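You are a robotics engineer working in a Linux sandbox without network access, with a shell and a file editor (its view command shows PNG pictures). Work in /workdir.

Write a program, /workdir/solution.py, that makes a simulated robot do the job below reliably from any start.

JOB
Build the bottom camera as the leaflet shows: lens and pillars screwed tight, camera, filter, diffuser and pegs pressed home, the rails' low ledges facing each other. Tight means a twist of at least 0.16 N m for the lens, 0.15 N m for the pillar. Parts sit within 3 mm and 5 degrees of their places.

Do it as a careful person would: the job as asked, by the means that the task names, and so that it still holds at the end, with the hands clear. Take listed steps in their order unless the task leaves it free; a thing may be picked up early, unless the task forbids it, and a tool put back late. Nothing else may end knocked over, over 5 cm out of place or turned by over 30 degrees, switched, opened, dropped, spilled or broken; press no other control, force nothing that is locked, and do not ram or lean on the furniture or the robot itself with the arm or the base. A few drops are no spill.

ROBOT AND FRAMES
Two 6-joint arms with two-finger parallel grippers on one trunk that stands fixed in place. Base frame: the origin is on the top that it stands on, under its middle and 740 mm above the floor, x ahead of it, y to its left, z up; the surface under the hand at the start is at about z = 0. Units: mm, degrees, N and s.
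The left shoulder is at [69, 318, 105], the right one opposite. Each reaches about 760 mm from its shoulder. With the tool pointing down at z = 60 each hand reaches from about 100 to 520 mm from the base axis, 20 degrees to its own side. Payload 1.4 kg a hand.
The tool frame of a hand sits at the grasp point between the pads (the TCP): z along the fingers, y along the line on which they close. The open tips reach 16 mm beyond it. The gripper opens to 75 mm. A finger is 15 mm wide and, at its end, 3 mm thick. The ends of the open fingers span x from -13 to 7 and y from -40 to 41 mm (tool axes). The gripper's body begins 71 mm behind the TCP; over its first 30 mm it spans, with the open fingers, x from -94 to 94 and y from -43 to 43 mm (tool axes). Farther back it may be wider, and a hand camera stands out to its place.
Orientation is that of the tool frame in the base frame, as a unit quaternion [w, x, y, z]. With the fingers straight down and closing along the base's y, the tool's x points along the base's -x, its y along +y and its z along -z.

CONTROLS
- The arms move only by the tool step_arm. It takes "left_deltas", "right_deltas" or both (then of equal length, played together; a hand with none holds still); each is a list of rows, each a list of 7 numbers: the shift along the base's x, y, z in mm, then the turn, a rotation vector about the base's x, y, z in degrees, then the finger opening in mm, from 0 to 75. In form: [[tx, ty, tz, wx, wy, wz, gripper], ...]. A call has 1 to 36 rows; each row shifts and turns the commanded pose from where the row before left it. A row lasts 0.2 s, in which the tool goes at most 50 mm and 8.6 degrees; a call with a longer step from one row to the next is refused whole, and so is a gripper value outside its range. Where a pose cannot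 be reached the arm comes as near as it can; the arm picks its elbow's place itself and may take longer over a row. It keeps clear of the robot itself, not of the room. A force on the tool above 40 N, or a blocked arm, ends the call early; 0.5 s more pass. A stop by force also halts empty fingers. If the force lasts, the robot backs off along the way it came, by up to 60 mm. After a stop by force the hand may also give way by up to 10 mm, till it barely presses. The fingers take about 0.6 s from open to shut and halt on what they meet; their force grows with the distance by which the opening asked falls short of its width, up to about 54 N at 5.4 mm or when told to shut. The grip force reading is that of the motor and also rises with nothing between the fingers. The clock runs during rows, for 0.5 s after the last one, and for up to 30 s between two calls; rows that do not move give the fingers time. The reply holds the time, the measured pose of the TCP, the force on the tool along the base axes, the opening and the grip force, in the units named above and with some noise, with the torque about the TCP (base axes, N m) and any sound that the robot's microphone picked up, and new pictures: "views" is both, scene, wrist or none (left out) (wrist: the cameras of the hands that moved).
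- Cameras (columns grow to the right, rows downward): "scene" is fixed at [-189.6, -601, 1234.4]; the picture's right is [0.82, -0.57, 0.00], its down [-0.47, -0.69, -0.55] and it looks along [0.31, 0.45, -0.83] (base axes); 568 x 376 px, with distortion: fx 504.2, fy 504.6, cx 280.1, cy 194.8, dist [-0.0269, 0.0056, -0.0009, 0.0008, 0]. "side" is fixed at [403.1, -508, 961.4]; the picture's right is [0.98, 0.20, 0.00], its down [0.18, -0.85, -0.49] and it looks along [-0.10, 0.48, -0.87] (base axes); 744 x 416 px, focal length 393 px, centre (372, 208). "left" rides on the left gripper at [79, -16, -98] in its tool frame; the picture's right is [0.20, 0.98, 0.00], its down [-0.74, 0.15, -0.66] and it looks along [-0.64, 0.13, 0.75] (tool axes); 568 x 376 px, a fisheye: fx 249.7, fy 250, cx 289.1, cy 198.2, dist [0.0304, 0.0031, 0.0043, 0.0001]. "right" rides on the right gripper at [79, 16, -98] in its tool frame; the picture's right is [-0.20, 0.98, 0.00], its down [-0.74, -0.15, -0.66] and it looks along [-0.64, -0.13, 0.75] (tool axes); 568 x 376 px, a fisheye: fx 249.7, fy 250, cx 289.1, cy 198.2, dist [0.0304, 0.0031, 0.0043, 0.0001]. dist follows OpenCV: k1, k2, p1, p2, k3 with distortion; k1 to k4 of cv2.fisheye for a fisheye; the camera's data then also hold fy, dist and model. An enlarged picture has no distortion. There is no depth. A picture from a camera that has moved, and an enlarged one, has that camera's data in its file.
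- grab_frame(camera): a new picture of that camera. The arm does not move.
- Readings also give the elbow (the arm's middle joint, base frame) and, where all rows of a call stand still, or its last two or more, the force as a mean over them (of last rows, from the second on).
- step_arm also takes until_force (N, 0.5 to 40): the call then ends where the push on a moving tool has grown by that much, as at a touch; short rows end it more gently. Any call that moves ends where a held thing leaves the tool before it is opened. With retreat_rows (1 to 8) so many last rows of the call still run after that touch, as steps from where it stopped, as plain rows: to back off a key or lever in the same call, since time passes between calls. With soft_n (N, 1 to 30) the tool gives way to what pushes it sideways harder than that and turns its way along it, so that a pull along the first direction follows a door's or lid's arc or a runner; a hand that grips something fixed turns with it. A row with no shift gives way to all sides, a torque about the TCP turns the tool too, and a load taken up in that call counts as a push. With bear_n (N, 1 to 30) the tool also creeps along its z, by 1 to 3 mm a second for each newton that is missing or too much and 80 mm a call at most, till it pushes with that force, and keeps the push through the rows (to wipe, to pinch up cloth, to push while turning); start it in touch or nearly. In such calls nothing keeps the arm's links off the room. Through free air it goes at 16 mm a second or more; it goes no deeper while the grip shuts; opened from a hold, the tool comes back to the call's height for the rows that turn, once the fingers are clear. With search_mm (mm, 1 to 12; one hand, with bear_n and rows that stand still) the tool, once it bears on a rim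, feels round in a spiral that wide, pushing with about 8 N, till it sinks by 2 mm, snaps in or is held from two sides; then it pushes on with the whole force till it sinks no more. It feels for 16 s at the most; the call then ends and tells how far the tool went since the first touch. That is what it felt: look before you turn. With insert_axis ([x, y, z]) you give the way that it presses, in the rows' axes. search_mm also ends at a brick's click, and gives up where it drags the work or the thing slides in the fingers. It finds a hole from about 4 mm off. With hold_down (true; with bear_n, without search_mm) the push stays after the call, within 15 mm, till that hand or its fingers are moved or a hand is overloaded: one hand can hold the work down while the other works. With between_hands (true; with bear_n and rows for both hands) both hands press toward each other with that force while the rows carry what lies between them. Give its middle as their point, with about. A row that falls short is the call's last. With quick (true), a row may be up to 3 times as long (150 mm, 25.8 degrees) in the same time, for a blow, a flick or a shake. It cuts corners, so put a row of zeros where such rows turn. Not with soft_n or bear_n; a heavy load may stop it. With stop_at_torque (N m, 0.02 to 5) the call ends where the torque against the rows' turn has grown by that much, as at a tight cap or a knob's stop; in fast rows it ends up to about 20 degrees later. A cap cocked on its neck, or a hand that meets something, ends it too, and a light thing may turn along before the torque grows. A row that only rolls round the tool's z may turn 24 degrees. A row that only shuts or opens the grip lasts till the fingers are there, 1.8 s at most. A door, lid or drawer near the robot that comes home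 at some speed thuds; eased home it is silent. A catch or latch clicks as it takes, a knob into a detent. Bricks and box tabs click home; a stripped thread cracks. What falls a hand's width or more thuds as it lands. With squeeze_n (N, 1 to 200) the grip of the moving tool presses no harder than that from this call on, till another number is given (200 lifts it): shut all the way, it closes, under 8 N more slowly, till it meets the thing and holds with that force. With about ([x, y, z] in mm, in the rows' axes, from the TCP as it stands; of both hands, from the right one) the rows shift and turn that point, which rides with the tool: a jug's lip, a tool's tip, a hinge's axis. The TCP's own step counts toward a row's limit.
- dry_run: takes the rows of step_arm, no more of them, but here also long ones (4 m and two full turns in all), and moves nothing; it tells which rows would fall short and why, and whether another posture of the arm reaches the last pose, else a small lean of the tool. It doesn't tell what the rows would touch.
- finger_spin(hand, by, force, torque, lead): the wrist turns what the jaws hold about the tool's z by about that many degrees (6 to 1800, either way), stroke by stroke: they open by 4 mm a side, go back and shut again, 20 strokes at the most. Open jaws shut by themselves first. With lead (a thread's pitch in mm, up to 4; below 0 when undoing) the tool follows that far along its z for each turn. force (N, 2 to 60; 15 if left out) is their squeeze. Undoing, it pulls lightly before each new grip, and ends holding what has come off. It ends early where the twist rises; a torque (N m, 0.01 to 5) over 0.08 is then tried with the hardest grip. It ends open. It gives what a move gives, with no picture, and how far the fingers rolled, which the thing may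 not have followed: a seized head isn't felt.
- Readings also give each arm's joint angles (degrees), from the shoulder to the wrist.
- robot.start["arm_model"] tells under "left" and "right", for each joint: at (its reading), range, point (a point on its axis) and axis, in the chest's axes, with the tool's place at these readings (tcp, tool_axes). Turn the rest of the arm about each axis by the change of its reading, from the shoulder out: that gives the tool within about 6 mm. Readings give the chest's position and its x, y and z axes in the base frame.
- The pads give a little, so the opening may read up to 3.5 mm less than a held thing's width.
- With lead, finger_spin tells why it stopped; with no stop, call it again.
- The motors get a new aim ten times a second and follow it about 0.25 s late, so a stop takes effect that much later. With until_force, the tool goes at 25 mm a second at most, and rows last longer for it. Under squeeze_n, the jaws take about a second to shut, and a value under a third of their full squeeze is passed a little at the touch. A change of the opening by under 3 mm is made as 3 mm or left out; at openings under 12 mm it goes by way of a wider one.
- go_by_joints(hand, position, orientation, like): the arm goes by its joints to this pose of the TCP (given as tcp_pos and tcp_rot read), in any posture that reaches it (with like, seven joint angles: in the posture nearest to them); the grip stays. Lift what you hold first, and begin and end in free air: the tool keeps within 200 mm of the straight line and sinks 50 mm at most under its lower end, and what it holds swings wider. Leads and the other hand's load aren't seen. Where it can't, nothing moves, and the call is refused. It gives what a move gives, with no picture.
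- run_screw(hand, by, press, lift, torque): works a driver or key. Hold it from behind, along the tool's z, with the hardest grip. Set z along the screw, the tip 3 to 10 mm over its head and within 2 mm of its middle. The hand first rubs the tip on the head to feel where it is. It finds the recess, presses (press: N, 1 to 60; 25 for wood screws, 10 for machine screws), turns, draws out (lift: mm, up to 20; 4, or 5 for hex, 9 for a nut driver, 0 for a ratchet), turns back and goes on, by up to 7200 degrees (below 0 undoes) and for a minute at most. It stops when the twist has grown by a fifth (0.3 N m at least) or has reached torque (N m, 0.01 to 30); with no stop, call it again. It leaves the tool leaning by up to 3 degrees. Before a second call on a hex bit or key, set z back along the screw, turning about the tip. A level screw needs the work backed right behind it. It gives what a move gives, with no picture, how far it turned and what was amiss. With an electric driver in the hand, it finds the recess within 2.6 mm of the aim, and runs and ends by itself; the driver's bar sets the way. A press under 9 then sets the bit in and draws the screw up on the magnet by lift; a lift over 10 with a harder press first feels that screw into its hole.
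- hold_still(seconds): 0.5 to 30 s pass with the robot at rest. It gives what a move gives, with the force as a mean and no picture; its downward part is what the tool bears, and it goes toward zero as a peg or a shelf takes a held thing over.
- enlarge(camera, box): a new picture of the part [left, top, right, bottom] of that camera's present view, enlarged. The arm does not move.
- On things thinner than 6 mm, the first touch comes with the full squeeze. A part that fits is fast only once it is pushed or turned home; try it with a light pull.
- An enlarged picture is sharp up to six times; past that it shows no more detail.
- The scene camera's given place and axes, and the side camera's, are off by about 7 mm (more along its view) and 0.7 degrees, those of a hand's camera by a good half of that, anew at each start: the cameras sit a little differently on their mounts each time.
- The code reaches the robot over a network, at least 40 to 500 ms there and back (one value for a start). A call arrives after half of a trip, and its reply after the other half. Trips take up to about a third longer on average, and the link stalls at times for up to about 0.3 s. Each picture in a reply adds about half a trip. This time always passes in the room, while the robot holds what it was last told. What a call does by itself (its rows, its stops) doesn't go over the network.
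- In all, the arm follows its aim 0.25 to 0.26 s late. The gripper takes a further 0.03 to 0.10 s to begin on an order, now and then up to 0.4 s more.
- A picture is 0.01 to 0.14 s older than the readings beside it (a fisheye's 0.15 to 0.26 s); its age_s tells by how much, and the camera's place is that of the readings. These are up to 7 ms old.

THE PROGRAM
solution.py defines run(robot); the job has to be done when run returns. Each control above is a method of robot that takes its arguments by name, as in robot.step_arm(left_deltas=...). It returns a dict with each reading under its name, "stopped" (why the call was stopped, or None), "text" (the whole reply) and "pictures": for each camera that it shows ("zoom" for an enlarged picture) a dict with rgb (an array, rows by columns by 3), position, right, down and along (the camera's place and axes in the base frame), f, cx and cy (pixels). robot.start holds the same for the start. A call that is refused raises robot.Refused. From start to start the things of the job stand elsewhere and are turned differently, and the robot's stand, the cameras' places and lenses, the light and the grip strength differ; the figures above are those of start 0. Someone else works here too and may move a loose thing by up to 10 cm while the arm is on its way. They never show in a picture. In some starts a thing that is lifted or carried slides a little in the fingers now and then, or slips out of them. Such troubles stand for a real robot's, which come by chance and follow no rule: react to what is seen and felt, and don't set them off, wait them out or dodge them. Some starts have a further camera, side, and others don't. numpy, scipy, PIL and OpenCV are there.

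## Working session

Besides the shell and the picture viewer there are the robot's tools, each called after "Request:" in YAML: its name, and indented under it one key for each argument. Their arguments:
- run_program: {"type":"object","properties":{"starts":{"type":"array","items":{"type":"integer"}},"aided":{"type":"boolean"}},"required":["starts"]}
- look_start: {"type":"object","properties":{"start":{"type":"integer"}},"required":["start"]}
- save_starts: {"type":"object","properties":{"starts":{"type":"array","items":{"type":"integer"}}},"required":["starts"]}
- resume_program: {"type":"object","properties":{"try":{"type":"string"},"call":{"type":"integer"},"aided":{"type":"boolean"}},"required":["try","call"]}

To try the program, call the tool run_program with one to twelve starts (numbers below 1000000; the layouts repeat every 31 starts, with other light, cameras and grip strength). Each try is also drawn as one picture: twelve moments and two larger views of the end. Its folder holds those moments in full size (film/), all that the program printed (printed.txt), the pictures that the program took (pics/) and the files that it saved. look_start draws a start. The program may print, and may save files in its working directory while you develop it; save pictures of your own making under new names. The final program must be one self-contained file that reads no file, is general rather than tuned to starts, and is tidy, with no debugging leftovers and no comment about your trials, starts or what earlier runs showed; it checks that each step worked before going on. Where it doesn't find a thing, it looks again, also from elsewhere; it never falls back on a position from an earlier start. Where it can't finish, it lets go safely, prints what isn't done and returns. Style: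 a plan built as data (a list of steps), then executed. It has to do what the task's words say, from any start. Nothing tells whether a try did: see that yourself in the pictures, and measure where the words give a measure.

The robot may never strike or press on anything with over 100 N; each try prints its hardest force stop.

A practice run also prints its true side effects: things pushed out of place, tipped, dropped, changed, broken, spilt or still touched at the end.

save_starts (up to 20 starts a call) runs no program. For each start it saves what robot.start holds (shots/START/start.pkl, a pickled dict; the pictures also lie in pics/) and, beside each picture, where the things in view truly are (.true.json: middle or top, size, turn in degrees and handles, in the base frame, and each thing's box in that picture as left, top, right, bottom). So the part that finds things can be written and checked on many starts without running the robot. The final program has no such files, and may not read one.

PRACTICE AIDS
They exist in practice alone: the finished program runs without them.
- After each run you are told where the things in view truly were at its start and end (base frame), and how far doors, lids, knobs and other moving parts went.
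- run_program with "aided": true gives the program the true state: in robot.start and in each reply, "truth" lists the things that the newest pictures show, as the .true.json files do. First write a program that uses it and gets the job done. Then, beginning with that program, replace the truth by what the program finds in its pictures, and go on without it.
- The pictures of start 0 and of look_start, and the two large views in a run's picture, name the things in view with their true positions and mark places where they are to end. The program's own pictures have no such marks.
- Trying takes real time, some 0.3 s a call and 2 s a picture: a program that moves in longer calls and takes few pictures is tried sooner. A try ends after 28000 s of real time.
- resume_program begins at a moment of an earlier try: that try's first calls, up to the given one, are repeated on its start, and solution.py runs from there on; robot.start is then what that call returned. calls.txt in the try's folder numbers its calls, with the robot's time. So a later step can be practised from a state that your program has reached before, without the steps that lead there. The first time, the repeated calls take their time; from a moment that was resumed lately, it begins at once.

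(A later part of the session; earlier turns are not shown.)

```bash
cd /workdir/dev; cat src/5_parts* src/6_world*
```

```text
# ---------------------------------------------------------------- parts

STRAIGHT = (pose(),)
SPARE_COST = 10


@dataclass(eq=False)
class Grasp:
    tool: np.ndarray    # the tool's pose in the part's frame
    width: float
    cost: float
    mounts: bool        # whether the part can be mounted while held so
    play: float = 13    # how much wider than the part the fingers open
    lay: object = None  # for a spare grasp, the pose in which the part is let go again

    @property
    def opening(self):
        return self.width + self.play


def grasps(centre, width, tilts, depth=6, yaws=(0,), mount_tilt=30, cost=0):
    """Grasps that close on centre, depth beyond the TCP, leaning about the closing line."""
    return [Grasp(pose(centre) @ turned(EZ, yaw) @ turned(EY, 180 - tilt) @ pose((0, 0, -depth)),
                  width, cost + min(abs(tilt), abs(abs(tilt) - 90)) / 30, abs(tilt) <= mount_tilt)
            for yaw in yaws for tilt in tilts]


def collar_grasps():
    """Grasps of the plate, the better the more of the base the hand's camera sees past its edge."""
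    found = grasps((0, 0, 12), 50, UPRIGHT_TILTS + (38,), 11, range(0, 180, 15))
    for grasp in found:
        overhang = (np.abs(apply(grasp.tool, np.array([79, 0, -98]))[:2]) - (84, 66)).max()
        grasp.cost += np.clip(15 - overhang, 0, 20) / 10
    return found


def spares(found, turn, lay):
    """Grasps, turned within the part's frame, that only serve to move it to where the usual ones fit."""
    return [Grasp(turn @ grasp.tool, grasp.width, grasp.cost + SPARE_COST, False, 7, lay) for grasp in found]


def righting_grasps(roll):
    """Grasps of a rail that has rolled over; let go at a lean, it drops back by a quarter turn."""
    side, lay = np.sin(np.radians(roll)).round(), turned(EX, roll - 58 * np.sign(roll))
    lay = raised(lay, 1 - apply(lay, rail_shape().corners())[:, 2].min())
    centres, width = ([(x, -5 * side, 4.5) for x in (-67, 67)], 10) if side else ([(x, 0, -2.5) for x in (-67, 67)], 14)
    return spares([grasp for centre in centres for grasp in grasps(centre, width, (0, 15, -15), 11.5, (0, 180))],
                  turned(EX, -roll), lay)


def skews(height, *angles):
    """Poses that lean both ways about a part's x axis, which is across the closing line."""
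    return about(height * EZ, EX, (0, *angles, *np.negative(angles)))


def lying(radius):
    return pose((0, 0, radius), (0, 90, 0))


@dataclass(eq=False)
class Kind:
    name: str
    shape: Shape
    colour: tuple = ()  # least and greatest tints, see Scan
    symmetry: int = 2   # how many turns about z leave it the same; ROUND for any
    weight: float = 0
    grasps: list = ()
    rests: list = STRAIGHT      # how it can lie on the table; the first is how it is laid out
    falls: list = ()    # how else it may come to rest after a fall
    rolls: list = STRAIGHT      # and rolled over how, looking much the same
    spares: list = ()
    top: tuple = ()     # height of the face that the fingertips press on, and their opening
    skews: list = STRAIGHT      # how far off it may lie for the closing fingers to put it straight
    marks: object = None        # points that show its colour, if not all of it does
    knurl: tuple = ()           # radius and heights of a knurled stretch that tells its ends apart
    detail: float = 3.3         # by how much, at the least, edges differ that tell its ends apart

    @property
    def turns(self):
        return turned(EZ, np.arange(self.symmetry) * 360 / self.symmetry)

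    @property
    def stands(self):
        """The rests in which it touches the table, so that it can be set down in them."""
        return [rest for rest in self.rests if apply(rest, self.shape.corners())[:, 2].min() < 1]

    def resembles(self, other):
        lows, highs = zip(self.colour, other.colour)
        return (np.max(lows, 0) < np.min(highs, 0)).all()

    def probes(self, rest):
        """The middle of a thing at rest, and from there points that show its colour and points round it."""
        middle = apply(rest, self.shape.centroid())
        body = apply(rest, self.shape.scatter()) - middle
        around = body * (1 + (32, 32, 0) / np.ptp(body, axis=0))
        beside = ~self.shape.hides(apply(inv(rest), 1e5 * EZ), apply(inv(rest), around + middle), 3)
        return middle, body[:64] if self.marks is None else self.marks - middle, around[beside][:64]

    def lookalikes(self, T, fallen=False):
        """A pose and those that are easily taken for it: end for end, crosswise, or rolled over."""
        if self.symmetry > 2 and 45 < lean(T) < 135:
            return T @ about(self.shape.centroid(), EX, (0, 180))
        turns = turned(EZ, (0, 180 / self.symmetry) if self.symmetry <= 2 else (0,))
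        return np.vstack([T @ roll @ turns for roll in (self.rolls if fallen else self.rolls[:1])])

    def is_usual(self, T):
        return np.abs(lean(T)[..., None] - lean(np.array(self.rests))).min(-1) < 25


BARE = (-0.6, -0.035, -0.035), (0.3, 0.03, 0.03)
GREY = (-0.45, 0.03, 0.01), (1, 0.15, 0.15)
WHITE = (0.25, 0.03, -0.04), (1, 0.2, 0.15)
BLACK = (-3, -0.05, -0.05), (-0.65, 0.15, 0.15)
BLUE = (-3, -1, 0.22), (1, 0, 1.5)
RED = (-2, 0.3, -0.2), (1, 2, 0.15)
ORANGE = (-2, 0.25, -1.5), (1, 0.8, -0.08)
YELLOW = (-0.7, 0.12, -2), (1, 0.38, -0.5)
BRASS = (-2, 0.08, -0.9), (1, 0.34, -0.17)

ROUND = 24
UPRIGHT_TILTS = (0, 10, -10, 20, -20, 30, -30)
ANY_TILTS = UPRIGHT_TILTS + tuple(s * t for t in (40, 48, 55, 62, 75, 90, 105, 120) for s in (1, -1))
LYING_TILTS = tuple(s * t for t in (35, 50, 70, 90, 110, 130, 145) for s in (1, -1))
PEG_PLACES = [(x, 0, 6) for x in (-75, -25, 25, 75)]

BASE = Kind("base", base_shape(), GREY)
HOLDER = Kind("peg holder", holder_shape(), BLACK)
FULL_HOLDER = Kind("peg holder", holder_shape(PEG_PLACES), BRASS,
                   marks=np.vstack(apply(pose(PEG_PLACES), peg_shape().scatter()[:12])))
CAMERA = Kind("camera", camera_shape(), BLUE, 4, 1.5, grasps((0, 0, 24), 44, ANY_TILTS),
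              [pose(), lying(22)], top=(45, 27))
LENS = Kind("lens", lens_shape(), BLACK, ROUND, 1, grasps((0, 0, 29), 34, ANY_TILTS, 7)
            + grasps((0, 0, 33), 34, (-44, -48), 9), [lying(17), pose()], [pose(7.5 * EZ, 38.7 * EY)],
            about(24 * EZ, EX, (0, 180)), top=(48, 23), skews=skews(29, 15, 30))
FILTER = Kind("filter", filter_shape(), ORANGE, ROUND, 0.2, grasps((0, 0, 7), 38, UPRIGHT_TILTS, 11), top=(12, 30))
PILLAR = Kind("pillar", pillar_shape(), GREY, ROUND, 1,
              grasps((0, 0, 66), 26, UPRIGHT_TILTS, 4) + grasps((0, 0, 54), 26, ANY_TILTS[7:], 9, mount_tilt=0)
              + grasps((0, 0, 54), 26, (40, 55, 75, 105, 125), 12.5, mount_tilt=0, cost=2),
              [lying(13), pose()], skews=skews(54, 15, 30), knurl=(13, 59, 75),
              spares=spares(grasps((0, 0, 15), 26, LYING_TILTS, 12) + grasps((0, 0, 89), 7, LYING_TILTS, 10, cost=1),
                            pose(), lying(13)))
PLATE = Kind("plate", plate_shape(), BLACK, 2, 2, collar_grasps(), [pose(12 * EZ), pose()])
LIGHT = Kind("ring light", light_shape(), RED, ROUND, 1.5, grasps((0, 36, 21), 20, UPRIGHT_TILTS, 8, (0, 180))
             + grasps((0, 35, 24), 22, (38, 44, 50), 11, (0, 180)))
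DIFFUSER = Kind("diffuser", diffuser_shape(), WHITE, ROUND, 0.5,
                grasps((0, 33.7, 13), 25, UPRIGHT_TILTS + (38, 43, 47), 12, (0, 180)), top=(16, 60))
PEG = Kind("peg", peg_shape(), BRASS, ROUND, 0.6, grasps((0, 0, 42), 14, UPRIGHT_TILTS + (40, -40), 6, mount_tilt=40)
           + grasps((0, 0, 42), 14, ANY_TILTS[9:], 12, mount_tilt=75, cost=1),
           [lying(7), pose()], skews=skews(42, 15, 30), detail=0.5,
           spares=spares(grasps((0, 33.5, 0), 68, (0,), 11, (0, 180)), turned(EX, 90), lying(7)))
RAIL = Kind("rail", rail_shape(), YELLOW, 1, 0.5,
            [grasp for x in (0, -42, 42) for z, tilts in ((7, UPRIGHT_TILTS), (10.5, (38,)))
             for grasp in grasps((x, 0, z), 14, tilts, 11, (0, 180), mount_tilt=40, cost=abs(x) / 25)],
            rolls=about(7.5 * EZ, EX, (0, 90, 180, 270)), skews=skews(3, 5, 10),
            spares=[grasp for roll in (90, -90, -180) for grasp in righting_grasps(roll)])


def resting(shift, turn):
    """Standard deviations for a thing that lies flat."""
    return shift, shift, 0.15, 0.15, 0.15, turn


def loosely(kind):
    """Standard deviations for a thing that has only been seen as a patch of colour."""
    return (5, 5, 4, 3, 3, 5) if kind is PLATE else resting(10 if kind is FULL_HOLDER else 5, 7)


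class Part(Unknown):
    """A thing whose pose is tracked: on the table, in a hand, or on the base."""

    def __init__(self, state, kind, T, sigma, parent=None):
        self.kind = kind
        super().__init__(state, T, sigma, parent)

    @property
    def shape(self):
        return self.kind.shape

    def spread(self, sigma):
        """In a hand the part turns about the pads, in a seat about its foot, else about its middle."""
        pivot = self.value[:3, 3] if self.parent else apply(self.value, self.shape.bounds()[0])
        pivot = 8 * EZ if isinstance(self.parent, Arm) else pivot
        root = adjoint(pose(pivot - self.value[:3, 3])) * sigma
        return root @ root.T

    def play(self):
        """By how much the part may move unseen, in steps: in a hand, on the assembly, or on the table."""
        if isinstance(self.parent, Arm):
            return [(4, 0.4, 4, 1.5, 9, 4), (7, 2, 7, 12, 20, 12)]
        return [(1.5, 1.5, 3, 2.5, 2.5, 3) if self.parent else resting(7, 9)]

    def lose(self):
        """Notes that the part has fallen, to somewhere below."""
        self.reset(pose(self.middle * (1, 1, 0)) @ self.kind.rests[0], resting(1, 1))

    @property
    def middle(self):
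        return apply(self.pose, self.shape.bounds()[0])

    def outline(self):
        return apply(self.pose, self.shape.corners())


# ---------------------------------------------------------------- the cell

MIRROR = {"left": np.ones(6), "right": np.array([-1, 1, 1, 1, -1, -1])}


class Bench:
    """The table, with a map of where its bare top has been seen, and the leaflet on it.

    Its frame lies at the middle of the back edge, with x pointing into the wall behind it."""

    HALF = np.array([405, 650])
    GRID = np.moveaxis(np.mgrid[-600:1100:5, -1100:1100:5, 0:1], 0, -1)[:, :, 0].astype(float)

    def __init__(self):
        self.pose, self.bare = pose(750 * EX), np.zeros(self.GRID.shape[:2], bool)
        self.leaflet = None

    def is_on(self, points, T=None):
        return (np.abs(apply(inv(self.pose if T is None else T), points)[..., :2] + self.HALF * (1, 0))
                < self.HALF + 25).all(-1)

    def is_bare(self, points):
        cells = np.round((np.nan_to_num(points[..., :2]) - self.GRID[0, 0, :2]) / 5).astype(int)
        return self.bare[tuple(np.moveaxis(cells.clip(0, np.subtract(self.bare.shape, 1)), -1, 0))]

    def note(self, scan):
        near = norm(self.GRID - scan.camera[:3, 3], axis=-1) < 750
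        self.bare |= (scan.sample(scan.mask(BARE), self.GRID) > 0.7) & near & self.is_on(self.GRID)

    def best_pose(self, low, high, score):
        """The flat pose with the highest score, from ranges of x, y and turn in the bench's frame."""
        tried = RANDOM.uniform(low, high, (10000, 3))
        for width in (20, 8, 3, 0):
            poses = self.pose @ pose(tried * (1, 1, 0), tried * EZ)
            best = np.argsort(-score(poses))[:10]
            tried = (tried[best] + width * RANDOM.normal(size=(100, 1, 3)) * (1, 1, 0.15)).reshape(-1, 3)
        return poses[best[0]]

    def find_top(self, scan):
        """Places the table round all that a picture of the whole scene shows of its colour."""
        top = 2 * scan.mask(BARE) - scan.open
        seen = RANDOM.choice(self.GRID[scan.sample(top, self.GRID) > 0.5], 100)
        corners = np.array(CORNERS + CORNERS[:1]) * self.HALF
        rim = np.vstack([np.linspace(a, b, 20)[1:-1] for a, b in zip(corners, corners[1:])])
        inside, outside = (np.c_[rim * (1 + step / self.HALF) - self.HALF * (1, 0), 0 * rim[:, 0]] for step in (-20, 20))
        self.pose = self.best_pose((-550, -700, -70), (150, 700, 70), lambda poses: 3 * self.is_on(seen, poses).mean(1)
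                                   + (scan.sample(top, apply(poses, inside)).clip(0)
                                      * scan.sample(-top, apply(poses, outside)).clip(0)).mean(1))

    def find_leaflet(self):
        """Places the leaflet's lower edge by the gap that it leaves in the map."""
        front = [(0, y, 0) for y in range(-200, 201, 16)]
        rim = np.array(front + [(x, y, 0) for x in range(8, 100, 10) for y in (-211, 211)])
        outward = np.array([-EX] * len(front) + [-EY, EY] * 10)
        self.leaflet = self.best_pose((-290, -400, -20), (-110, 400, 20), lambda poses: sum(
            np.sign(step) * self.is_bare(apply(poses, rim + step * outward)).sum(1) for step in (-15, -5, 5, 15)))

    def things(self):
        """The wall and the leaflet; until that is seen, every place where it may stand."""
        foot, half = (self.pose @ pose(-250 * EX), 400) if self.leaflet is None else (self.leaflet, 216)
        return [(self.pose, Shape().solid((0, -2000, -2000), (2000, 2000, 2000))),
                (foot @ turned(EY, 28.5), Shape().solid((-8, -half, -80), (150, half, 315)))]


class Cell:
    """What is known of the arms and of the things round them, and how it is kept up to date."""

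    def __init__(self, robot):
        self.robot, self.state, self.bench = robot, State(), Bench()
        self.arms = [Arm(self, side) for side in ("left", "right")]
        self.parts = []
        self.wary = True        # whether things may lie about that are not known
        self.loose = 0          # press fits that are still to snap, or were heard to pop

    def add(self, kind, T, sigma, parent=None):
        self.parts.append(Part(self.state, kind, T, sigma, parent))
        return self.parts[-1]

    def the(self, kind):
        return next(part for part in self.parts if part.kind is kind)

    def things(self, without=()):
        """Poses and shapes of what stands on the bench, but for the parts named."""
        column = Shape().solid((-60, -60, 40), (60, 60, 150), True).solid((-45, -45, 0), (45, 45, 40), True)
        column.solid((-40, -100, 0), (40, 100, 20))
        mast = Shape().solid((-55, -55, 0), (55, 55, 130), True).solid((-200, -40, 130), (35, 40, 900))
        return self.bench.things() + [(pose(), mast)] + [(arm.mount.value, column) for arm in self.arms] + [
            (part.pose, part.shape) for part in self.parts
            if part not in without and not isinstance(part.parent, Arm)]

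    def obstacles(self, arm, without=(), alone=False):
        """Everything that an arm must keep clear of; alone, as if the other arm made room."""
        posed = self.things(without)
        if self.wary:
            posed.append((pose(), Shape().solid((-2000, -2000, -2000), (2000, 2000, 80))))
        for other in self.arms:
            if other is not arm and not alone:
                hand = apply(other.pose, np.array([(0, 0, -20), (-44, 0, -75), (65, 0, -105), (-44, 0, -150)]))
                for centre in np.vstack([other.limbs(other.angles)[0], hand]):
                    posed.append((pose(centre), Shape().solid((-55,) * 3, (55,) * 3, True)))
        return Obstacles(posed, self.bench)

    def hidden(self, arm, points, without=(), margin=-0.3):
        """Which points, in the camera's frame, the fingers or the known parts hide, but for those named."""
        camera, eye = arm.camera_place.pose, arm.camera_place.value
        hidden = Fingers(float(arm.reading("grip_width"))).hides(eye[:3, 3], apply(eye, points), margin + 1)
        rays = unit(points)
        for part in self.parts:
            T, (middle, size) = inv(part.pose) @ camera, part.shape.bounds()
            behind = ~hidden & (norm(np.cross(rays, apply(inv(T), middle)), axis=1) < size + margin)
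            if part not in without and behind.any():
                hidden[behind] = part.shape.hides(T[:3, 3], apply(T, points[behind]), margin)
        return hidden

    def try_out(self, arm, view, kind, T, sigma, without=()):
        """Fits a thing that may lie at about T, learning nothing; gives quality, pose and fit."""
        with self.state.undone():
            part = Part(self.state, kind, T, sigma)
            fit = self.observe(arm, view, part, lambda points: self.hidden(arm, points, without), 0)
            return fit.quality * min(1, fit.share + 0.4) if fit else 0, part.pose, fit

    def observe(self, arm, view, part, hidden=None, least_quality=0.38, play=()):
        """Fits a part in a picture and, if that is convincing, learns from it.

        Where the fit is doubtful, it tries whether the part has moved by about play."""
        expected, J, covariance = self.state.relative(arm.camera_place, part)
        centre = part.shape.bounds()[0]
        ray = inv(expected)[:3, 3] - centre
        noise = np.diag([0.12, 0.12, 0.12, 0.3, 0.3, 0.3]) ** 2
        noise[:3, :3] += np.outer(ray, ray) * 0.003 ** 2
        noise = adjoint(pose(centre)) @ noise @ adjoint(pose(centre)).T
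        hidden = hidden or (lambda points: self.hidden(arm, points, [part]))
        fit = view.fit(part.shape, expected, covariance + noise, hidden)
        for sigma in play:
            if fit and (fit.quality < 0.55 or fit.surprise > 15):
                moved = J[:, part.index] @ part.spread(sigma) @ J[:, part.index].T
                other = view.fit(part.shape, expected, covariance + noise + moved, hidden)
                if other and other.quality > 0.45 and other.merit > fit.merit + 0.1 - 0.005 * fit.surprise:
                    part.loosen(sigma)
                    fit = other
        if fit is None or fit.quality < least_quality or fit.surprise > 40:
            return None
        self.state.update(J, fit.information, fit.pull, noise)
        return fit

    def observe_rest(self, arm, view, without):
        """Fits the few parts that show largest in a picture."""
        to_camera = inv(arm.camera_place.pose)
        rest = [part for part in self.parts
                if part not in (arm.held, *without) and view.shows(apply(to_camera, part.middle))]
        rest.sort(key=lambda part: norm(apply(to_camera, part.middle)) / part.shape.bounds()[1])
        for part in rest[:4]:
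            self.observe(arm, view, part, least_quality=0.6)

    def look(self, arm, part, support=None):
        """Takes a close picture of a part, and of its seat on a support; tells how well the part fits."""
        outline = part.outline()
        view = arm.picture(np.vstack([outline, outline - 20 * EZ]) if support else outline)
        fit = self.observe(arm, view, part, play=part.play())
        if support:
            self.observe(arm, view, support, least_quality=0.45)
        self.observe_rest(arm, view, (part, support))
        return fit.quality if fit else 0

    def calibrate_hand(self, arm):
        """Finds how the camera sits on the hand from the outline of its fingers."""
        for opening in (75, 40):
            shape = Fingers(arm.set_grip(opening))
            fingers = Part(self.state, Kind("fingers", shape), np.eye(4), np.zeros(6), arm)
            view = arm.picture(apply(arm.pose, np.array([(0, -55, -10), (0, 55, -10)])))
            self.observe(arm, view, fingers, lambda points: np.zeros(len(points), bool))

    # Paths

    def load(self, arm):
        """Balls, in the tool frame, that fill what the hand holds."""
        if arm.held:
            balls = arm.held.shape.balls()
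            return np.c_[apply(arm.held.value, balls[:, :3]), balls[:, 3]]

    def vantage(self, arm, target, distance, anew=False):
        """A posture from which the arm's camera sees a point well; anew, from another side."""
        count = 1500
        camera = turned(EZ, RANDOM.uniform(-180, 180, count)) @ turned(EX, RANDOM.uniform(125, 180, count)) \
            @ turned(EZ, RANDOM.uniform(-180, 180, count))
        camera = pose(target) @ camera @ pose(np.outer(RANDOM.uniform(0.85, 1.3, count), -distance * EZ)) \
            @ turned(EX, -20)
        postures = arm.solve(camera @ inv(arm.camera_place.value))
        good = (arm.linkage.slack(postures) > 5) & (np.abs(postures[:, 4]) < 60)
        postures, sights = postures[good], unit(camera[good, :3, 3] - target)
        if not len(postures):
            return None
        gaps = np.minimum(*arm.gaps(postures, self.obstacles(arm), 75, self.load(arm)))
        cost = norm(postures - arm.angles, axis=1) + 1e6 * (gaps < 25)
        if anew:
            cost += 600 * (sights @ unit(arm.camera_place.pose[:3, 3] - target) - 0.7).clip(0)
        return postures[cost.argmin()] if cost.min() < 1e6 else None

    def path(self, arm, goal):
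        """Joint postures that lead an arm to a goal and keep clear of everything."""
        obstacles, start = self.obstacles(arm), arm.angles.copy()
        opening, load = float(arm.reading("grip_width")), self.load(arm)
        ends = np.array([start, goal])
        end_gaps = np.minimum(*arm.gaps(ends, obstacles, opening, load))
        end_places, slack = arm.tool(ends)[:, :3, 3], min(0, arm.linkage.slack(ends).min() - 1)

        def free(a, b):
            way = np.linspace(a, b, int(np.abs(b - a) @ (1, 1, 0.8, 0.6, 0.6, 0.3) / 2.5) + 2)
            places = arm.tool(way)[:, :3, 3]
            from_ends = norm(places[:, None] - end_places, axis=2)
            needed = np.minimum(25, (end_gaps - 2 + 0.2 * from_ends).min(1))
            return arm.linkage.slack(way).min() > slack and (np.min(arm.gaps(way, obstacles, opening, load), 0) > needed).all()

        return connect(start, goal, free, arm.linkage)[1:]

    def travel(self, arm, goal):
        """Takes an arm to a joint posture."""
        if arm.linkage.slack(goal[None])[0] < -2:
            raise Trouble("a place is out of reach")
        for tolerance in (2, 3, 5):
            arm.sag[:] = 0
            arm.follow(np.repeat(self.path(arm, goal), 2, axis=0), 35, rest=1)
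            if np.abs(arm.angles - goal).max() < tolerance:
                return
            self.robot.p('RENEW', arm.angles - goal)
            arm.renew_aim()
        raise Trouble("the arm doesn't get to where it is sent")

    def is_free(self, arm, posture):
        return np.min(arm.gaps(posture[None], self.obstacles(arm, alone=True), 75)) > 25

    def park(self, arm):
        postures = [MIRROR[arm.side] * (heading, 110, -100, 30, 0, 0) for heading in range(60, 141, 20)]
        posture = next((each for each in postures if self.is_free(arm, each)), postures[-1])
        if np.abs(arm.angles - posture).max() > 5:
            self.travel(arm, posture)
        arm.grasp = arm.held and arm.grasp

    def make_room(self, arm):
        self.park(self.arms[1 - self.arms.index(arm)])

    def visit(self, point, anew=False, distance=230):
        """Takes an arm to a good view of a point, if it can the nearer empty one, and returns it."""
        for arm in sorted(self.arms, key=lambda arm: (bool(arm.held), norm(arm.linkage.foot - point))):
            self.make_room(arm)
            for farther in (1, 1.3, 1.6):
                posture = self.vantage(arm, point, farther * distance, anew)
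                if posture is not None:
                    self.travel(arm, posture)
                    return arm
        raise Trouble("a place is out of sight")


def connect(start, goal, free, linkage):
    """A short chain of postures from start to goal with free links; grows a tree from each end."""
    if free(start, goal):
        return [start, goal]
    trees = [[[start]], [[goal]]]
    for attempt in range(1500):
        grown, other = trees[attempt % 2], trees[1 - attempt % 2]
        root = grown[RANDOM.integers(len(grown))]
        if attempt % 3:
            posture = root[-1] + RANDOM.uniform(0.3, 2) * RANDOM.normal((0, 8, 3, 0, 0, 0), (8, 8, 10, 14, 10, 14))
        else:
            posture = start + RANDOM.random(6) * (goal - start)
            posture[1:4] = RANDOM.normal(*(((100, -100, 45), 20), ((130, -85, 15), 7))[attempt // 6 % 2])
            root = min(grown, key=lambda chain: norm(chain[-1] - posture))
        if linkage.slack(posture) < 3 or abs(posture[4]) > 70 or not free(root[-1], posture):
            continue
        grown.append(root + [posture])
        for chain in sorted(other, key=lambda chain: norm(chain[-1] - posture))[:2]:
            if free(posture, chain[-1]):
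                way = (grown[-1] + chain[::-1])[::-1 if attempt % 2 else 1]
                short = [way[0]]
                while len(way) > 1:
                    way = way[next(i for i in range(len(way) - 1, 0, -1) if i == 1 or free(way[0], way[i])):]
                    short.append(way[0])
                return short
    raise Trouble("no free path")
```

```bash
cd /workdir/dev; cat src/75_find*
```

```text
# ---------------------------------------------------------------- finding things

LEVELS = (0, 0, 7, 14, 30, 60, 100, 130)    # heights at which a fallen part is sought


@dataclass(eq=False)
class Sighting:
    kind: Kind
    pose: np.ndarray
    sigma: tuple
    merit: float    # from 0 to 1: how well it agrees with the pictures

    @property
    def middle(self):
        return apply(self.pose, self.kind.shape.centroid())


class Scan:
    """A whole picture, of a hand's camera or the scene's, in which things are sought by colour and edges.

    A pixel's tints are its brightness, red less green and blue less green, as logarithms, and
    taken against those of the table, which cancels the light and the camera's colour cast."""

    def __init__(self, cell, arm=None, sought=None):
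        self.cell, self.arm = cell, arm
        self.view = arm.picture() if arm else View(cell.robot.start["pictures"]["scene"])
        self.camera = arm.camera_place.pose if arm else self.view.read_pose
        grid = np.moveaxis(np.mgrid[:self.view.size[1]:4, :self.view.size[0]:4][::-1], 0, -1)
        self.rays = self.view.rays(grid.reshape(-1, 2))
        self.shown = self.uncovered([sought])
        logs = np.log(cv2.GaussianBlur(self.view.rgb.astype(np.float32), (0, 0), 0.8) + 15)
        tints = logs @ np.float32([(1 / 3, 1, 0), (1 / 3, -1, -1), (1 / 3, 0, 1)])
        sample = tints[::4, ::4].reshape(-1, 3)[self.shown & self.level(0)[1]]
        if len(sample) < 50:
            raise Trouble("the table is out of sight")
        sample = sample[np.abs(sample[:, 0] - np.median(sample[:, 0])) < 0.4]
        greenest = sample[sample[:, 1:].sum(1) <= np.percentile(sample[:, 1:].sum(1), 30)]
        self.tints = tints - np.median(greenest, axis=0)
        self.open = cv2.resize(np.float32(self.shown.reshape(grid.shape[:2])), tuple(self.view.size))
        if sought:
            unlike = [part for part in cell.parts if not part.kind.resembles(sought.kind)]
            unexplained = np.float32(self.uncovered([sought, *unlike]).reshape(grid.shape[:2]))
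            self.traces = self.mask(sought.kind.colour, cv2.resize(unexplained, tuple(self.view.size)))

    def uncovered(self, without):
        """At which of every fourth pixel no known thing is seen, but for the parts named."""
        shown = self.rays[:, 2] > 0.5
        if self.arm:
            shown &= ~self.cell.hidden(self.arm, apply(inv(self.camera), self.level(0)[0]), without, 3)
        return shown

    def level(self, height):
        """Where every fourth pixel's ray meets a level, and which of these are near and over the table."""
        depth = (self.camera[2, 3] - height) / np.maximum(-self.rays @ self.camera[2, :3], 0.05)
        points = apply(self.camera, self.rays * depth[:, None])
        near = depth < 680 if self.arm else norm(points - 250 * EX, axis=1) < 400
        return points, near & self.cell.bench.is_on(points)

    def mask(self, colour, where=None):
        mask = np.float32(cv2.inRange(self.tints, *map(np.float32, colour)) > 0)
        return cv2.GaussianBlur(mask, (0, 0), 1.2) * (self.open if where is None else where)

    def sample(self, maps, points):
        uv = self.view.pixels(apply(inv(self.camera), points)).clip(-9, 9999)
        return cv2.remap(maps, uv.astype(np.float32), None, cv2.INTER_LINEAR)

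    def patches(self, kind, rest):
        """Poses at rest in which a kind's colour fills its shape, with bare table round it."""
        middle, inside, around = kind.probes(rest)
        size, extent = kind.shape.bounds()[1], np.ptp(apply(rest, kind.shape.scatter()), axis=0)
        maps = np.dstack([self.mask(kind.colour), self.mask(BARE), self.open])
        points, good = self.level(middle[2] + inside[:, 2].mean())
        good &= maps[::4, ::4, 0].ravel() > 0.4

        def poses(places):
            return pose(places * (1, 1, 0) + middle * EZ, places * EZ)

        def scores(places):
            within, beside = (self.sample(maps, apply(poses(places), each)).mean(1) for each in (inside, around))
            within, beside = (each / each[:, 2:].clip(0.7) for each in (within, beside))
            return within[:, 0] * beside[:, 1] - beside[:, 0] / 2

        if not good.any():
            return []
        yaws = RANDOM.uniform(-180, 180, 1200)
        offsets = apply(turned(EZ, yaws), RANDOM.choice(inside, (1200, 1)))[:, 0]
        places = np.c_[(RANDOM.choice(points[good], 1200) - offsets)[:, :2], yaws]
        for width in (1, 0.6, 0.3, 0.15, 0):
            values, peaks = scores(places), []
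            while len(peaks) < 5 and values.max() > 0.16 - 0.1 * width:
                peaks.append((values.max(), places[values.argmax()]))
                apart = apply(inv(poses(peaks[-1][1])), places)
                values[(np.abs(apart) < 0.8 * extent + 8)[:, :2].all(1)] = 0
            if not peaks:
                return []
            places = np.array([place for _, place in peaks])
            jitter = RANDOM.normal(size=(90, 1, 3)) * width * (3 + size / 20, 3 + size / 20, 3 + 300 / size)
            places = np.vstack([places, *(places + jitter)])
        return [(value, poses(place) @ pose(-middle) @ rest) for value, place in peaks if value > 0.4 * peaks[0][0]]

    def find(self, kind):
        """Sightings of a kind that lies on the table as it is laid out."""
        sightings = []
        for value, T in self.patches(kind, kind.rests[0]):
            quality, T, _ = max((self.cell.try_out(self.arm, self.view, kind, each, loosely(kind))
                                 for each in kind.lookalikes(T)), key=lambda tried: tried[0])
            if quality > 0.3:
                sightings.append(Sighting(kind, T, loosely(kind), quality * np.sqrt(value)))
        return sightings


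def seek(cell, scans, part, rest):
    """Sightings of a lost part that lies about as at rest, on anything, from its colour in several scans."""
    kind, things = part.kind, Obstacles(cell.things([part]), cell.bench)
    middle, inside, around = kind.probes(rest)
    balls, size = kind.shape.balls(), kind.shape.bounds()[1]
    balls = balls[np.linspace(0, len(balls) - 1, 40).astype(int)]
    maps = [(scan, np.dstack([scan.traces, np.maximum(scan.open, scan.traces)])) for scan in scans]

    def poses(places):
        return pose(places[..., :3], places[..., 3:] * (1, 1, 0)) @ turned(EZ, places[..., 5]) @ pose(-middle) @ rest

    def scores(places):
        T = poses(places) @ inv(rest) @ pose(middle)
        within, beside = (sum(scan.sample(both, apply(T, each)).mean(1) for scan, both in maps)
                          for each in (inside, around[:32]))
        gaps = things.gaps(apply(poses(places), balls[:, :3]), balls[:, 3])
        return (within[:, 0] - beside[:, 0] / 2) / (within[:, 1] + 0.4) \
            - (np.abs(gaps) - 2).clip(0) / 40 - norm(places[:, 3:5], axis=1) / 300

    seeds = [points[near & (scan.traces[::4, ::4].ravel() > 0.4)] for scan in scans
             for points, near in (scan.level(middle[2] + level) for level in LEVELS)]
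    if not any(map(len, seeds)):
        return []
    places = np.c_[RANDOM.choice(np.vstack(seeds), 4000), np.zeros((4000, 2)), RANDOM.uniform(-180, 180, 4000)]
    for width in (1.5, 1, 1, 0.6, 0.4, 0.2, 0):
        values, peaks = scores(places), []
        for _ in range(2 + int(4 * width)):
            peaks.append((values.max(), places[values.argmax()]))
            values[norm(places[:, :3] - peaks[-1][1][:3], axis=1) < size / 2] = -9
        places = np.array([place for _, place in peaks])
        jitter = RANDOM.normal(size=(150, 1, 6)) * width * (4 + size / 20, 4 + size / 20, 3, 5, 5, 3 + 300 / size)
        places = np.vstack([places, *(places + jitter * (RANDOM.random((150, 1, 6)) < 0.6))])
    sightings = []
    for value, place in peaks:
        is_flat = abs(place[2] - middle[2]) < 4.5 and norm(place[3:5]) < 9
        if is_flat:
            place[2:5] = middle[2], 0, 0
        if value > 0.3:
            sightings.append(Sighting(kind, poses(place), resting(4 + size / 16, 7) if is_flat else (5, 5, 4, 6, 6, 7), value))
    return sightings


def overviews(cell, side, sought=None):
    """Scans of the whole bench from high above it, with the wrists tipped to one side."""
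    for arm in cell.arms:
        for heading in range(120, -31, -30):
            posture = MIRROR[arm.side] * (heading, 105, -82, 0, -42 * side, -90 * side)
            if cell.is_free(arm, posture):
                with suppress(Trouble):
                    cell.make_room(arm)
                    cell.travel(arm, posture)
                    yield Scan(cell, arm, sought)


def depth_in_others(cell, kind, T, sought):
    """How deep a thing at T would lie within the known things."""
    balls = kind.shape.balls()
    return -Obstacles(cell.things([sought]), cell.bench).gaps(apply(T, balls[:, :3])[None], balls[:, 3], floor=-99)[0]


def likeliest(cell, sightings, sought=None):
    """One sighting for each place, the best supported first, but none inside a known thing."""
    def near(one):
        return [other for other in sightings if other.kind is one.kind and norm(other.middle - one.middle) < 20]

    sightings = sorted(sightings, key=lambda one: -one.merit - 0.1 * sum(other.merit for other in near(one)))
    while sightings:
        best = sightings[0]
        same = near(best)
        sightings = [other for other in sightings if other not in same]
        if depth_in_others(cell, best.kind, best.pose, sought) < 16:
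            yield best


def evidence_against(view, kind, fit, flip, hidden):
    """How much a picture speaks for a fit and against the same flipped."""
    if np.allclose(flip, pose()):
        return 0
    evidence = fit.evidence(view.fit(kind.shape, fit.pose @ flip, np.eye(6), hidden) or fit, kind.detail)
    if kind.knurl:
        evidence += 8 * (view.stripes(fit.pose, *kind.knurl) - view.stripes(fit.pose @ flip, *kind.knurl))
    return evidence


def confirm(cell, sighting, part=None):
    """Looks at a sighting from close by; if it is real, the part (or a new one) is put there."""
    kind, ways = sighting.kind, sighting.kind.lookalikes(sighting.pose, fallen=part is not None)
    best, doubts = 0, 4.0 * ~kind.is_usual(ways)
    for attempt in range(4):
        arm = cell.visit(sighting.middle, anew=attempt > 0)
        view = arm.picture(apply(sighting.pose, kind.shape.corners() * 1.2))
        cell.observe_rest(arm, view, [part])
        qualities, poses, fits = zip(*(cell.try_out(arm, view, kind, T, sighting.sigma, [part]) for T in ways))
        way = int(np.argmax(qualities))
        if qualities[way] > max(0.45, best - 0.1):
            flips = inv(ways[way]) @ ways
            ways = poses[way] @ flips
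            doubts += [evidence_against(view, kind, fits[way], flip, lambda points: cell.hidden(arm, points, [part]))
                       for flip in flips]
            doubts += 50 * (qualities[way] - 0.2 - np.array(qualities)).clip(0)
        best = max(best, *qualities)
        cell.robot.p('   CONFIRM', kind.name, sighting.middle, round(sighting.merit, 2), np.array(qualities), doubts)
        if best < 0.35 + 0.07 * attempt or best > 0.45 and depth_in_others(cell, kind, ways[0], part) > 8:
            return None
        if best > 0.6 - 0.02 * attempt and (doubts < doubts.min() + 9).sum() == 1:
            break
    part = part or cell.add(kind, pose(), np.zeros(6))
    part.reset(ways[doubts.argmin()], sighting.sigma)
    cell.observe(arm, view, part)
    return part


def find_base(cell):
    """Seeks the base from above, then from close by; gives it with the arm that sees it."""
    for side in (1, -1, 1):
        sightings = []
        for scan in overviews(cell, side):
            sightings += scan.find(BASE)
            if any(sighting.merit > 0.6 for sighting in sightings):
                break
        for sighting in itertools.islice(likeliest(cell, sightings), 4):
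            arm = cell.visit(sighting.middle, distance=280)
            for closer in itertools.islice(likeliest(cell, Scan(cell, arm).find(BASE)), 2):
                base = cell.add(BASE, closer.pose, resting(15, 7))
                if cell.observe(arm, arm.picture(base.outline()), base, least_quality=0.55):
                    return arm, base
                cell.parts.remove(base)
    raise Trouble("the base can't be found")


def calibrate_on_base(cell):
    """Finds the base and, by looking at it from several sides, the errors of both arms."""
    first, base = find_base(cell)
    for arm in sorted(cell.arms, key=lambda each: each is not first):
        cell.make_room(arm)
        for distance in (300, 280, 230, 230, 230):
            posture = cell.vantage(arm, base.middle, distance, anew=True)
            if posture is not None:
                cell.travel(arm, posture)
                cell.look(arm, base)


def survey(cell, stock):
    """Finds the base, the leaflet and as many things of each kind as stock tells."""
    cell.bench.find_top(Scan(cell))
    for arm in cell.arms:
        arm.renew_aim()
        cell.calibrate_hand(arm)
        arm.follow([np.array([arm.angles[0], 105, -82, 0, 0, 0])])
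    calibrate_on_base(cell)
    missing = dict(stock)
    for side in (1, -1, 1):
        sightings = []
        for scan in overviews(cell, side):
            cell.bench.note(scan)
            sightings += [sighting for kind in missing for sighting in scan.find(kind)]
        cell.bench.find_leaflet()
        for kind in missing:
            for sighting in itertools.islice(likeliest(cell, [s for s in sightings if s.kind is kind]), 8):
                part = confirm(cell, sighting)
                for place in PEG_PLACES if part and kind is FULL_HOLDER else ():
                    part.kind = HOLDER
                    cell.add(PEG, pose(place), (1, 1, 1.5, 0.3, 0.3, 0), part)
                missing[kind] -= part is not None
                if not missing[kind]:
                    break
        missing = {kind: count for kind, count in missing.items() if count}
        if not missing:
            cell.wary = False
            return
    raise Trouble("not found: " + ", ".join(kind.name for kind in missing))


def locate(cell, part):
    """Makes sure of where a part is, and seeks it if it is gone."""
    def is_found(more_scans=()):
        scans.extend(more_scans)
        sightings = [sighting for rest in (*kind.rests, *kind.falls) for sighting in seek(cell, scans, part, rest)]
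        return any(confirm(cell, sighting, part) for sighting in sorted(sightings, key=lambda one: -one.merit)[:5])

    def is_as_known():
        return part.parent or kind is BASE or confirm(cell, Sighting(kind, part.pose, resting(2, 2), 1), part)

    cell.wary, kind, scans, seen = True, part.kind, [], 0
    for anew, distance in ((False, 230), (True, 260), (True, 300)):
        with suppress(Trouble):
            if seen < 2:
                arm = cell.visit(part.middle, anew, distance)
                seen += cell.look(arm, part) > 0.5
                scans.append(Scan(cell, arm, part))
    found = seen == 2 and is_as_known() or is_found() or any(is_found(overviews(cell, side, part)) for side in (1, -1))
    cell.wary = False
    if not found:
        raise Trouble(f"the {kind.name} can't be found")
```

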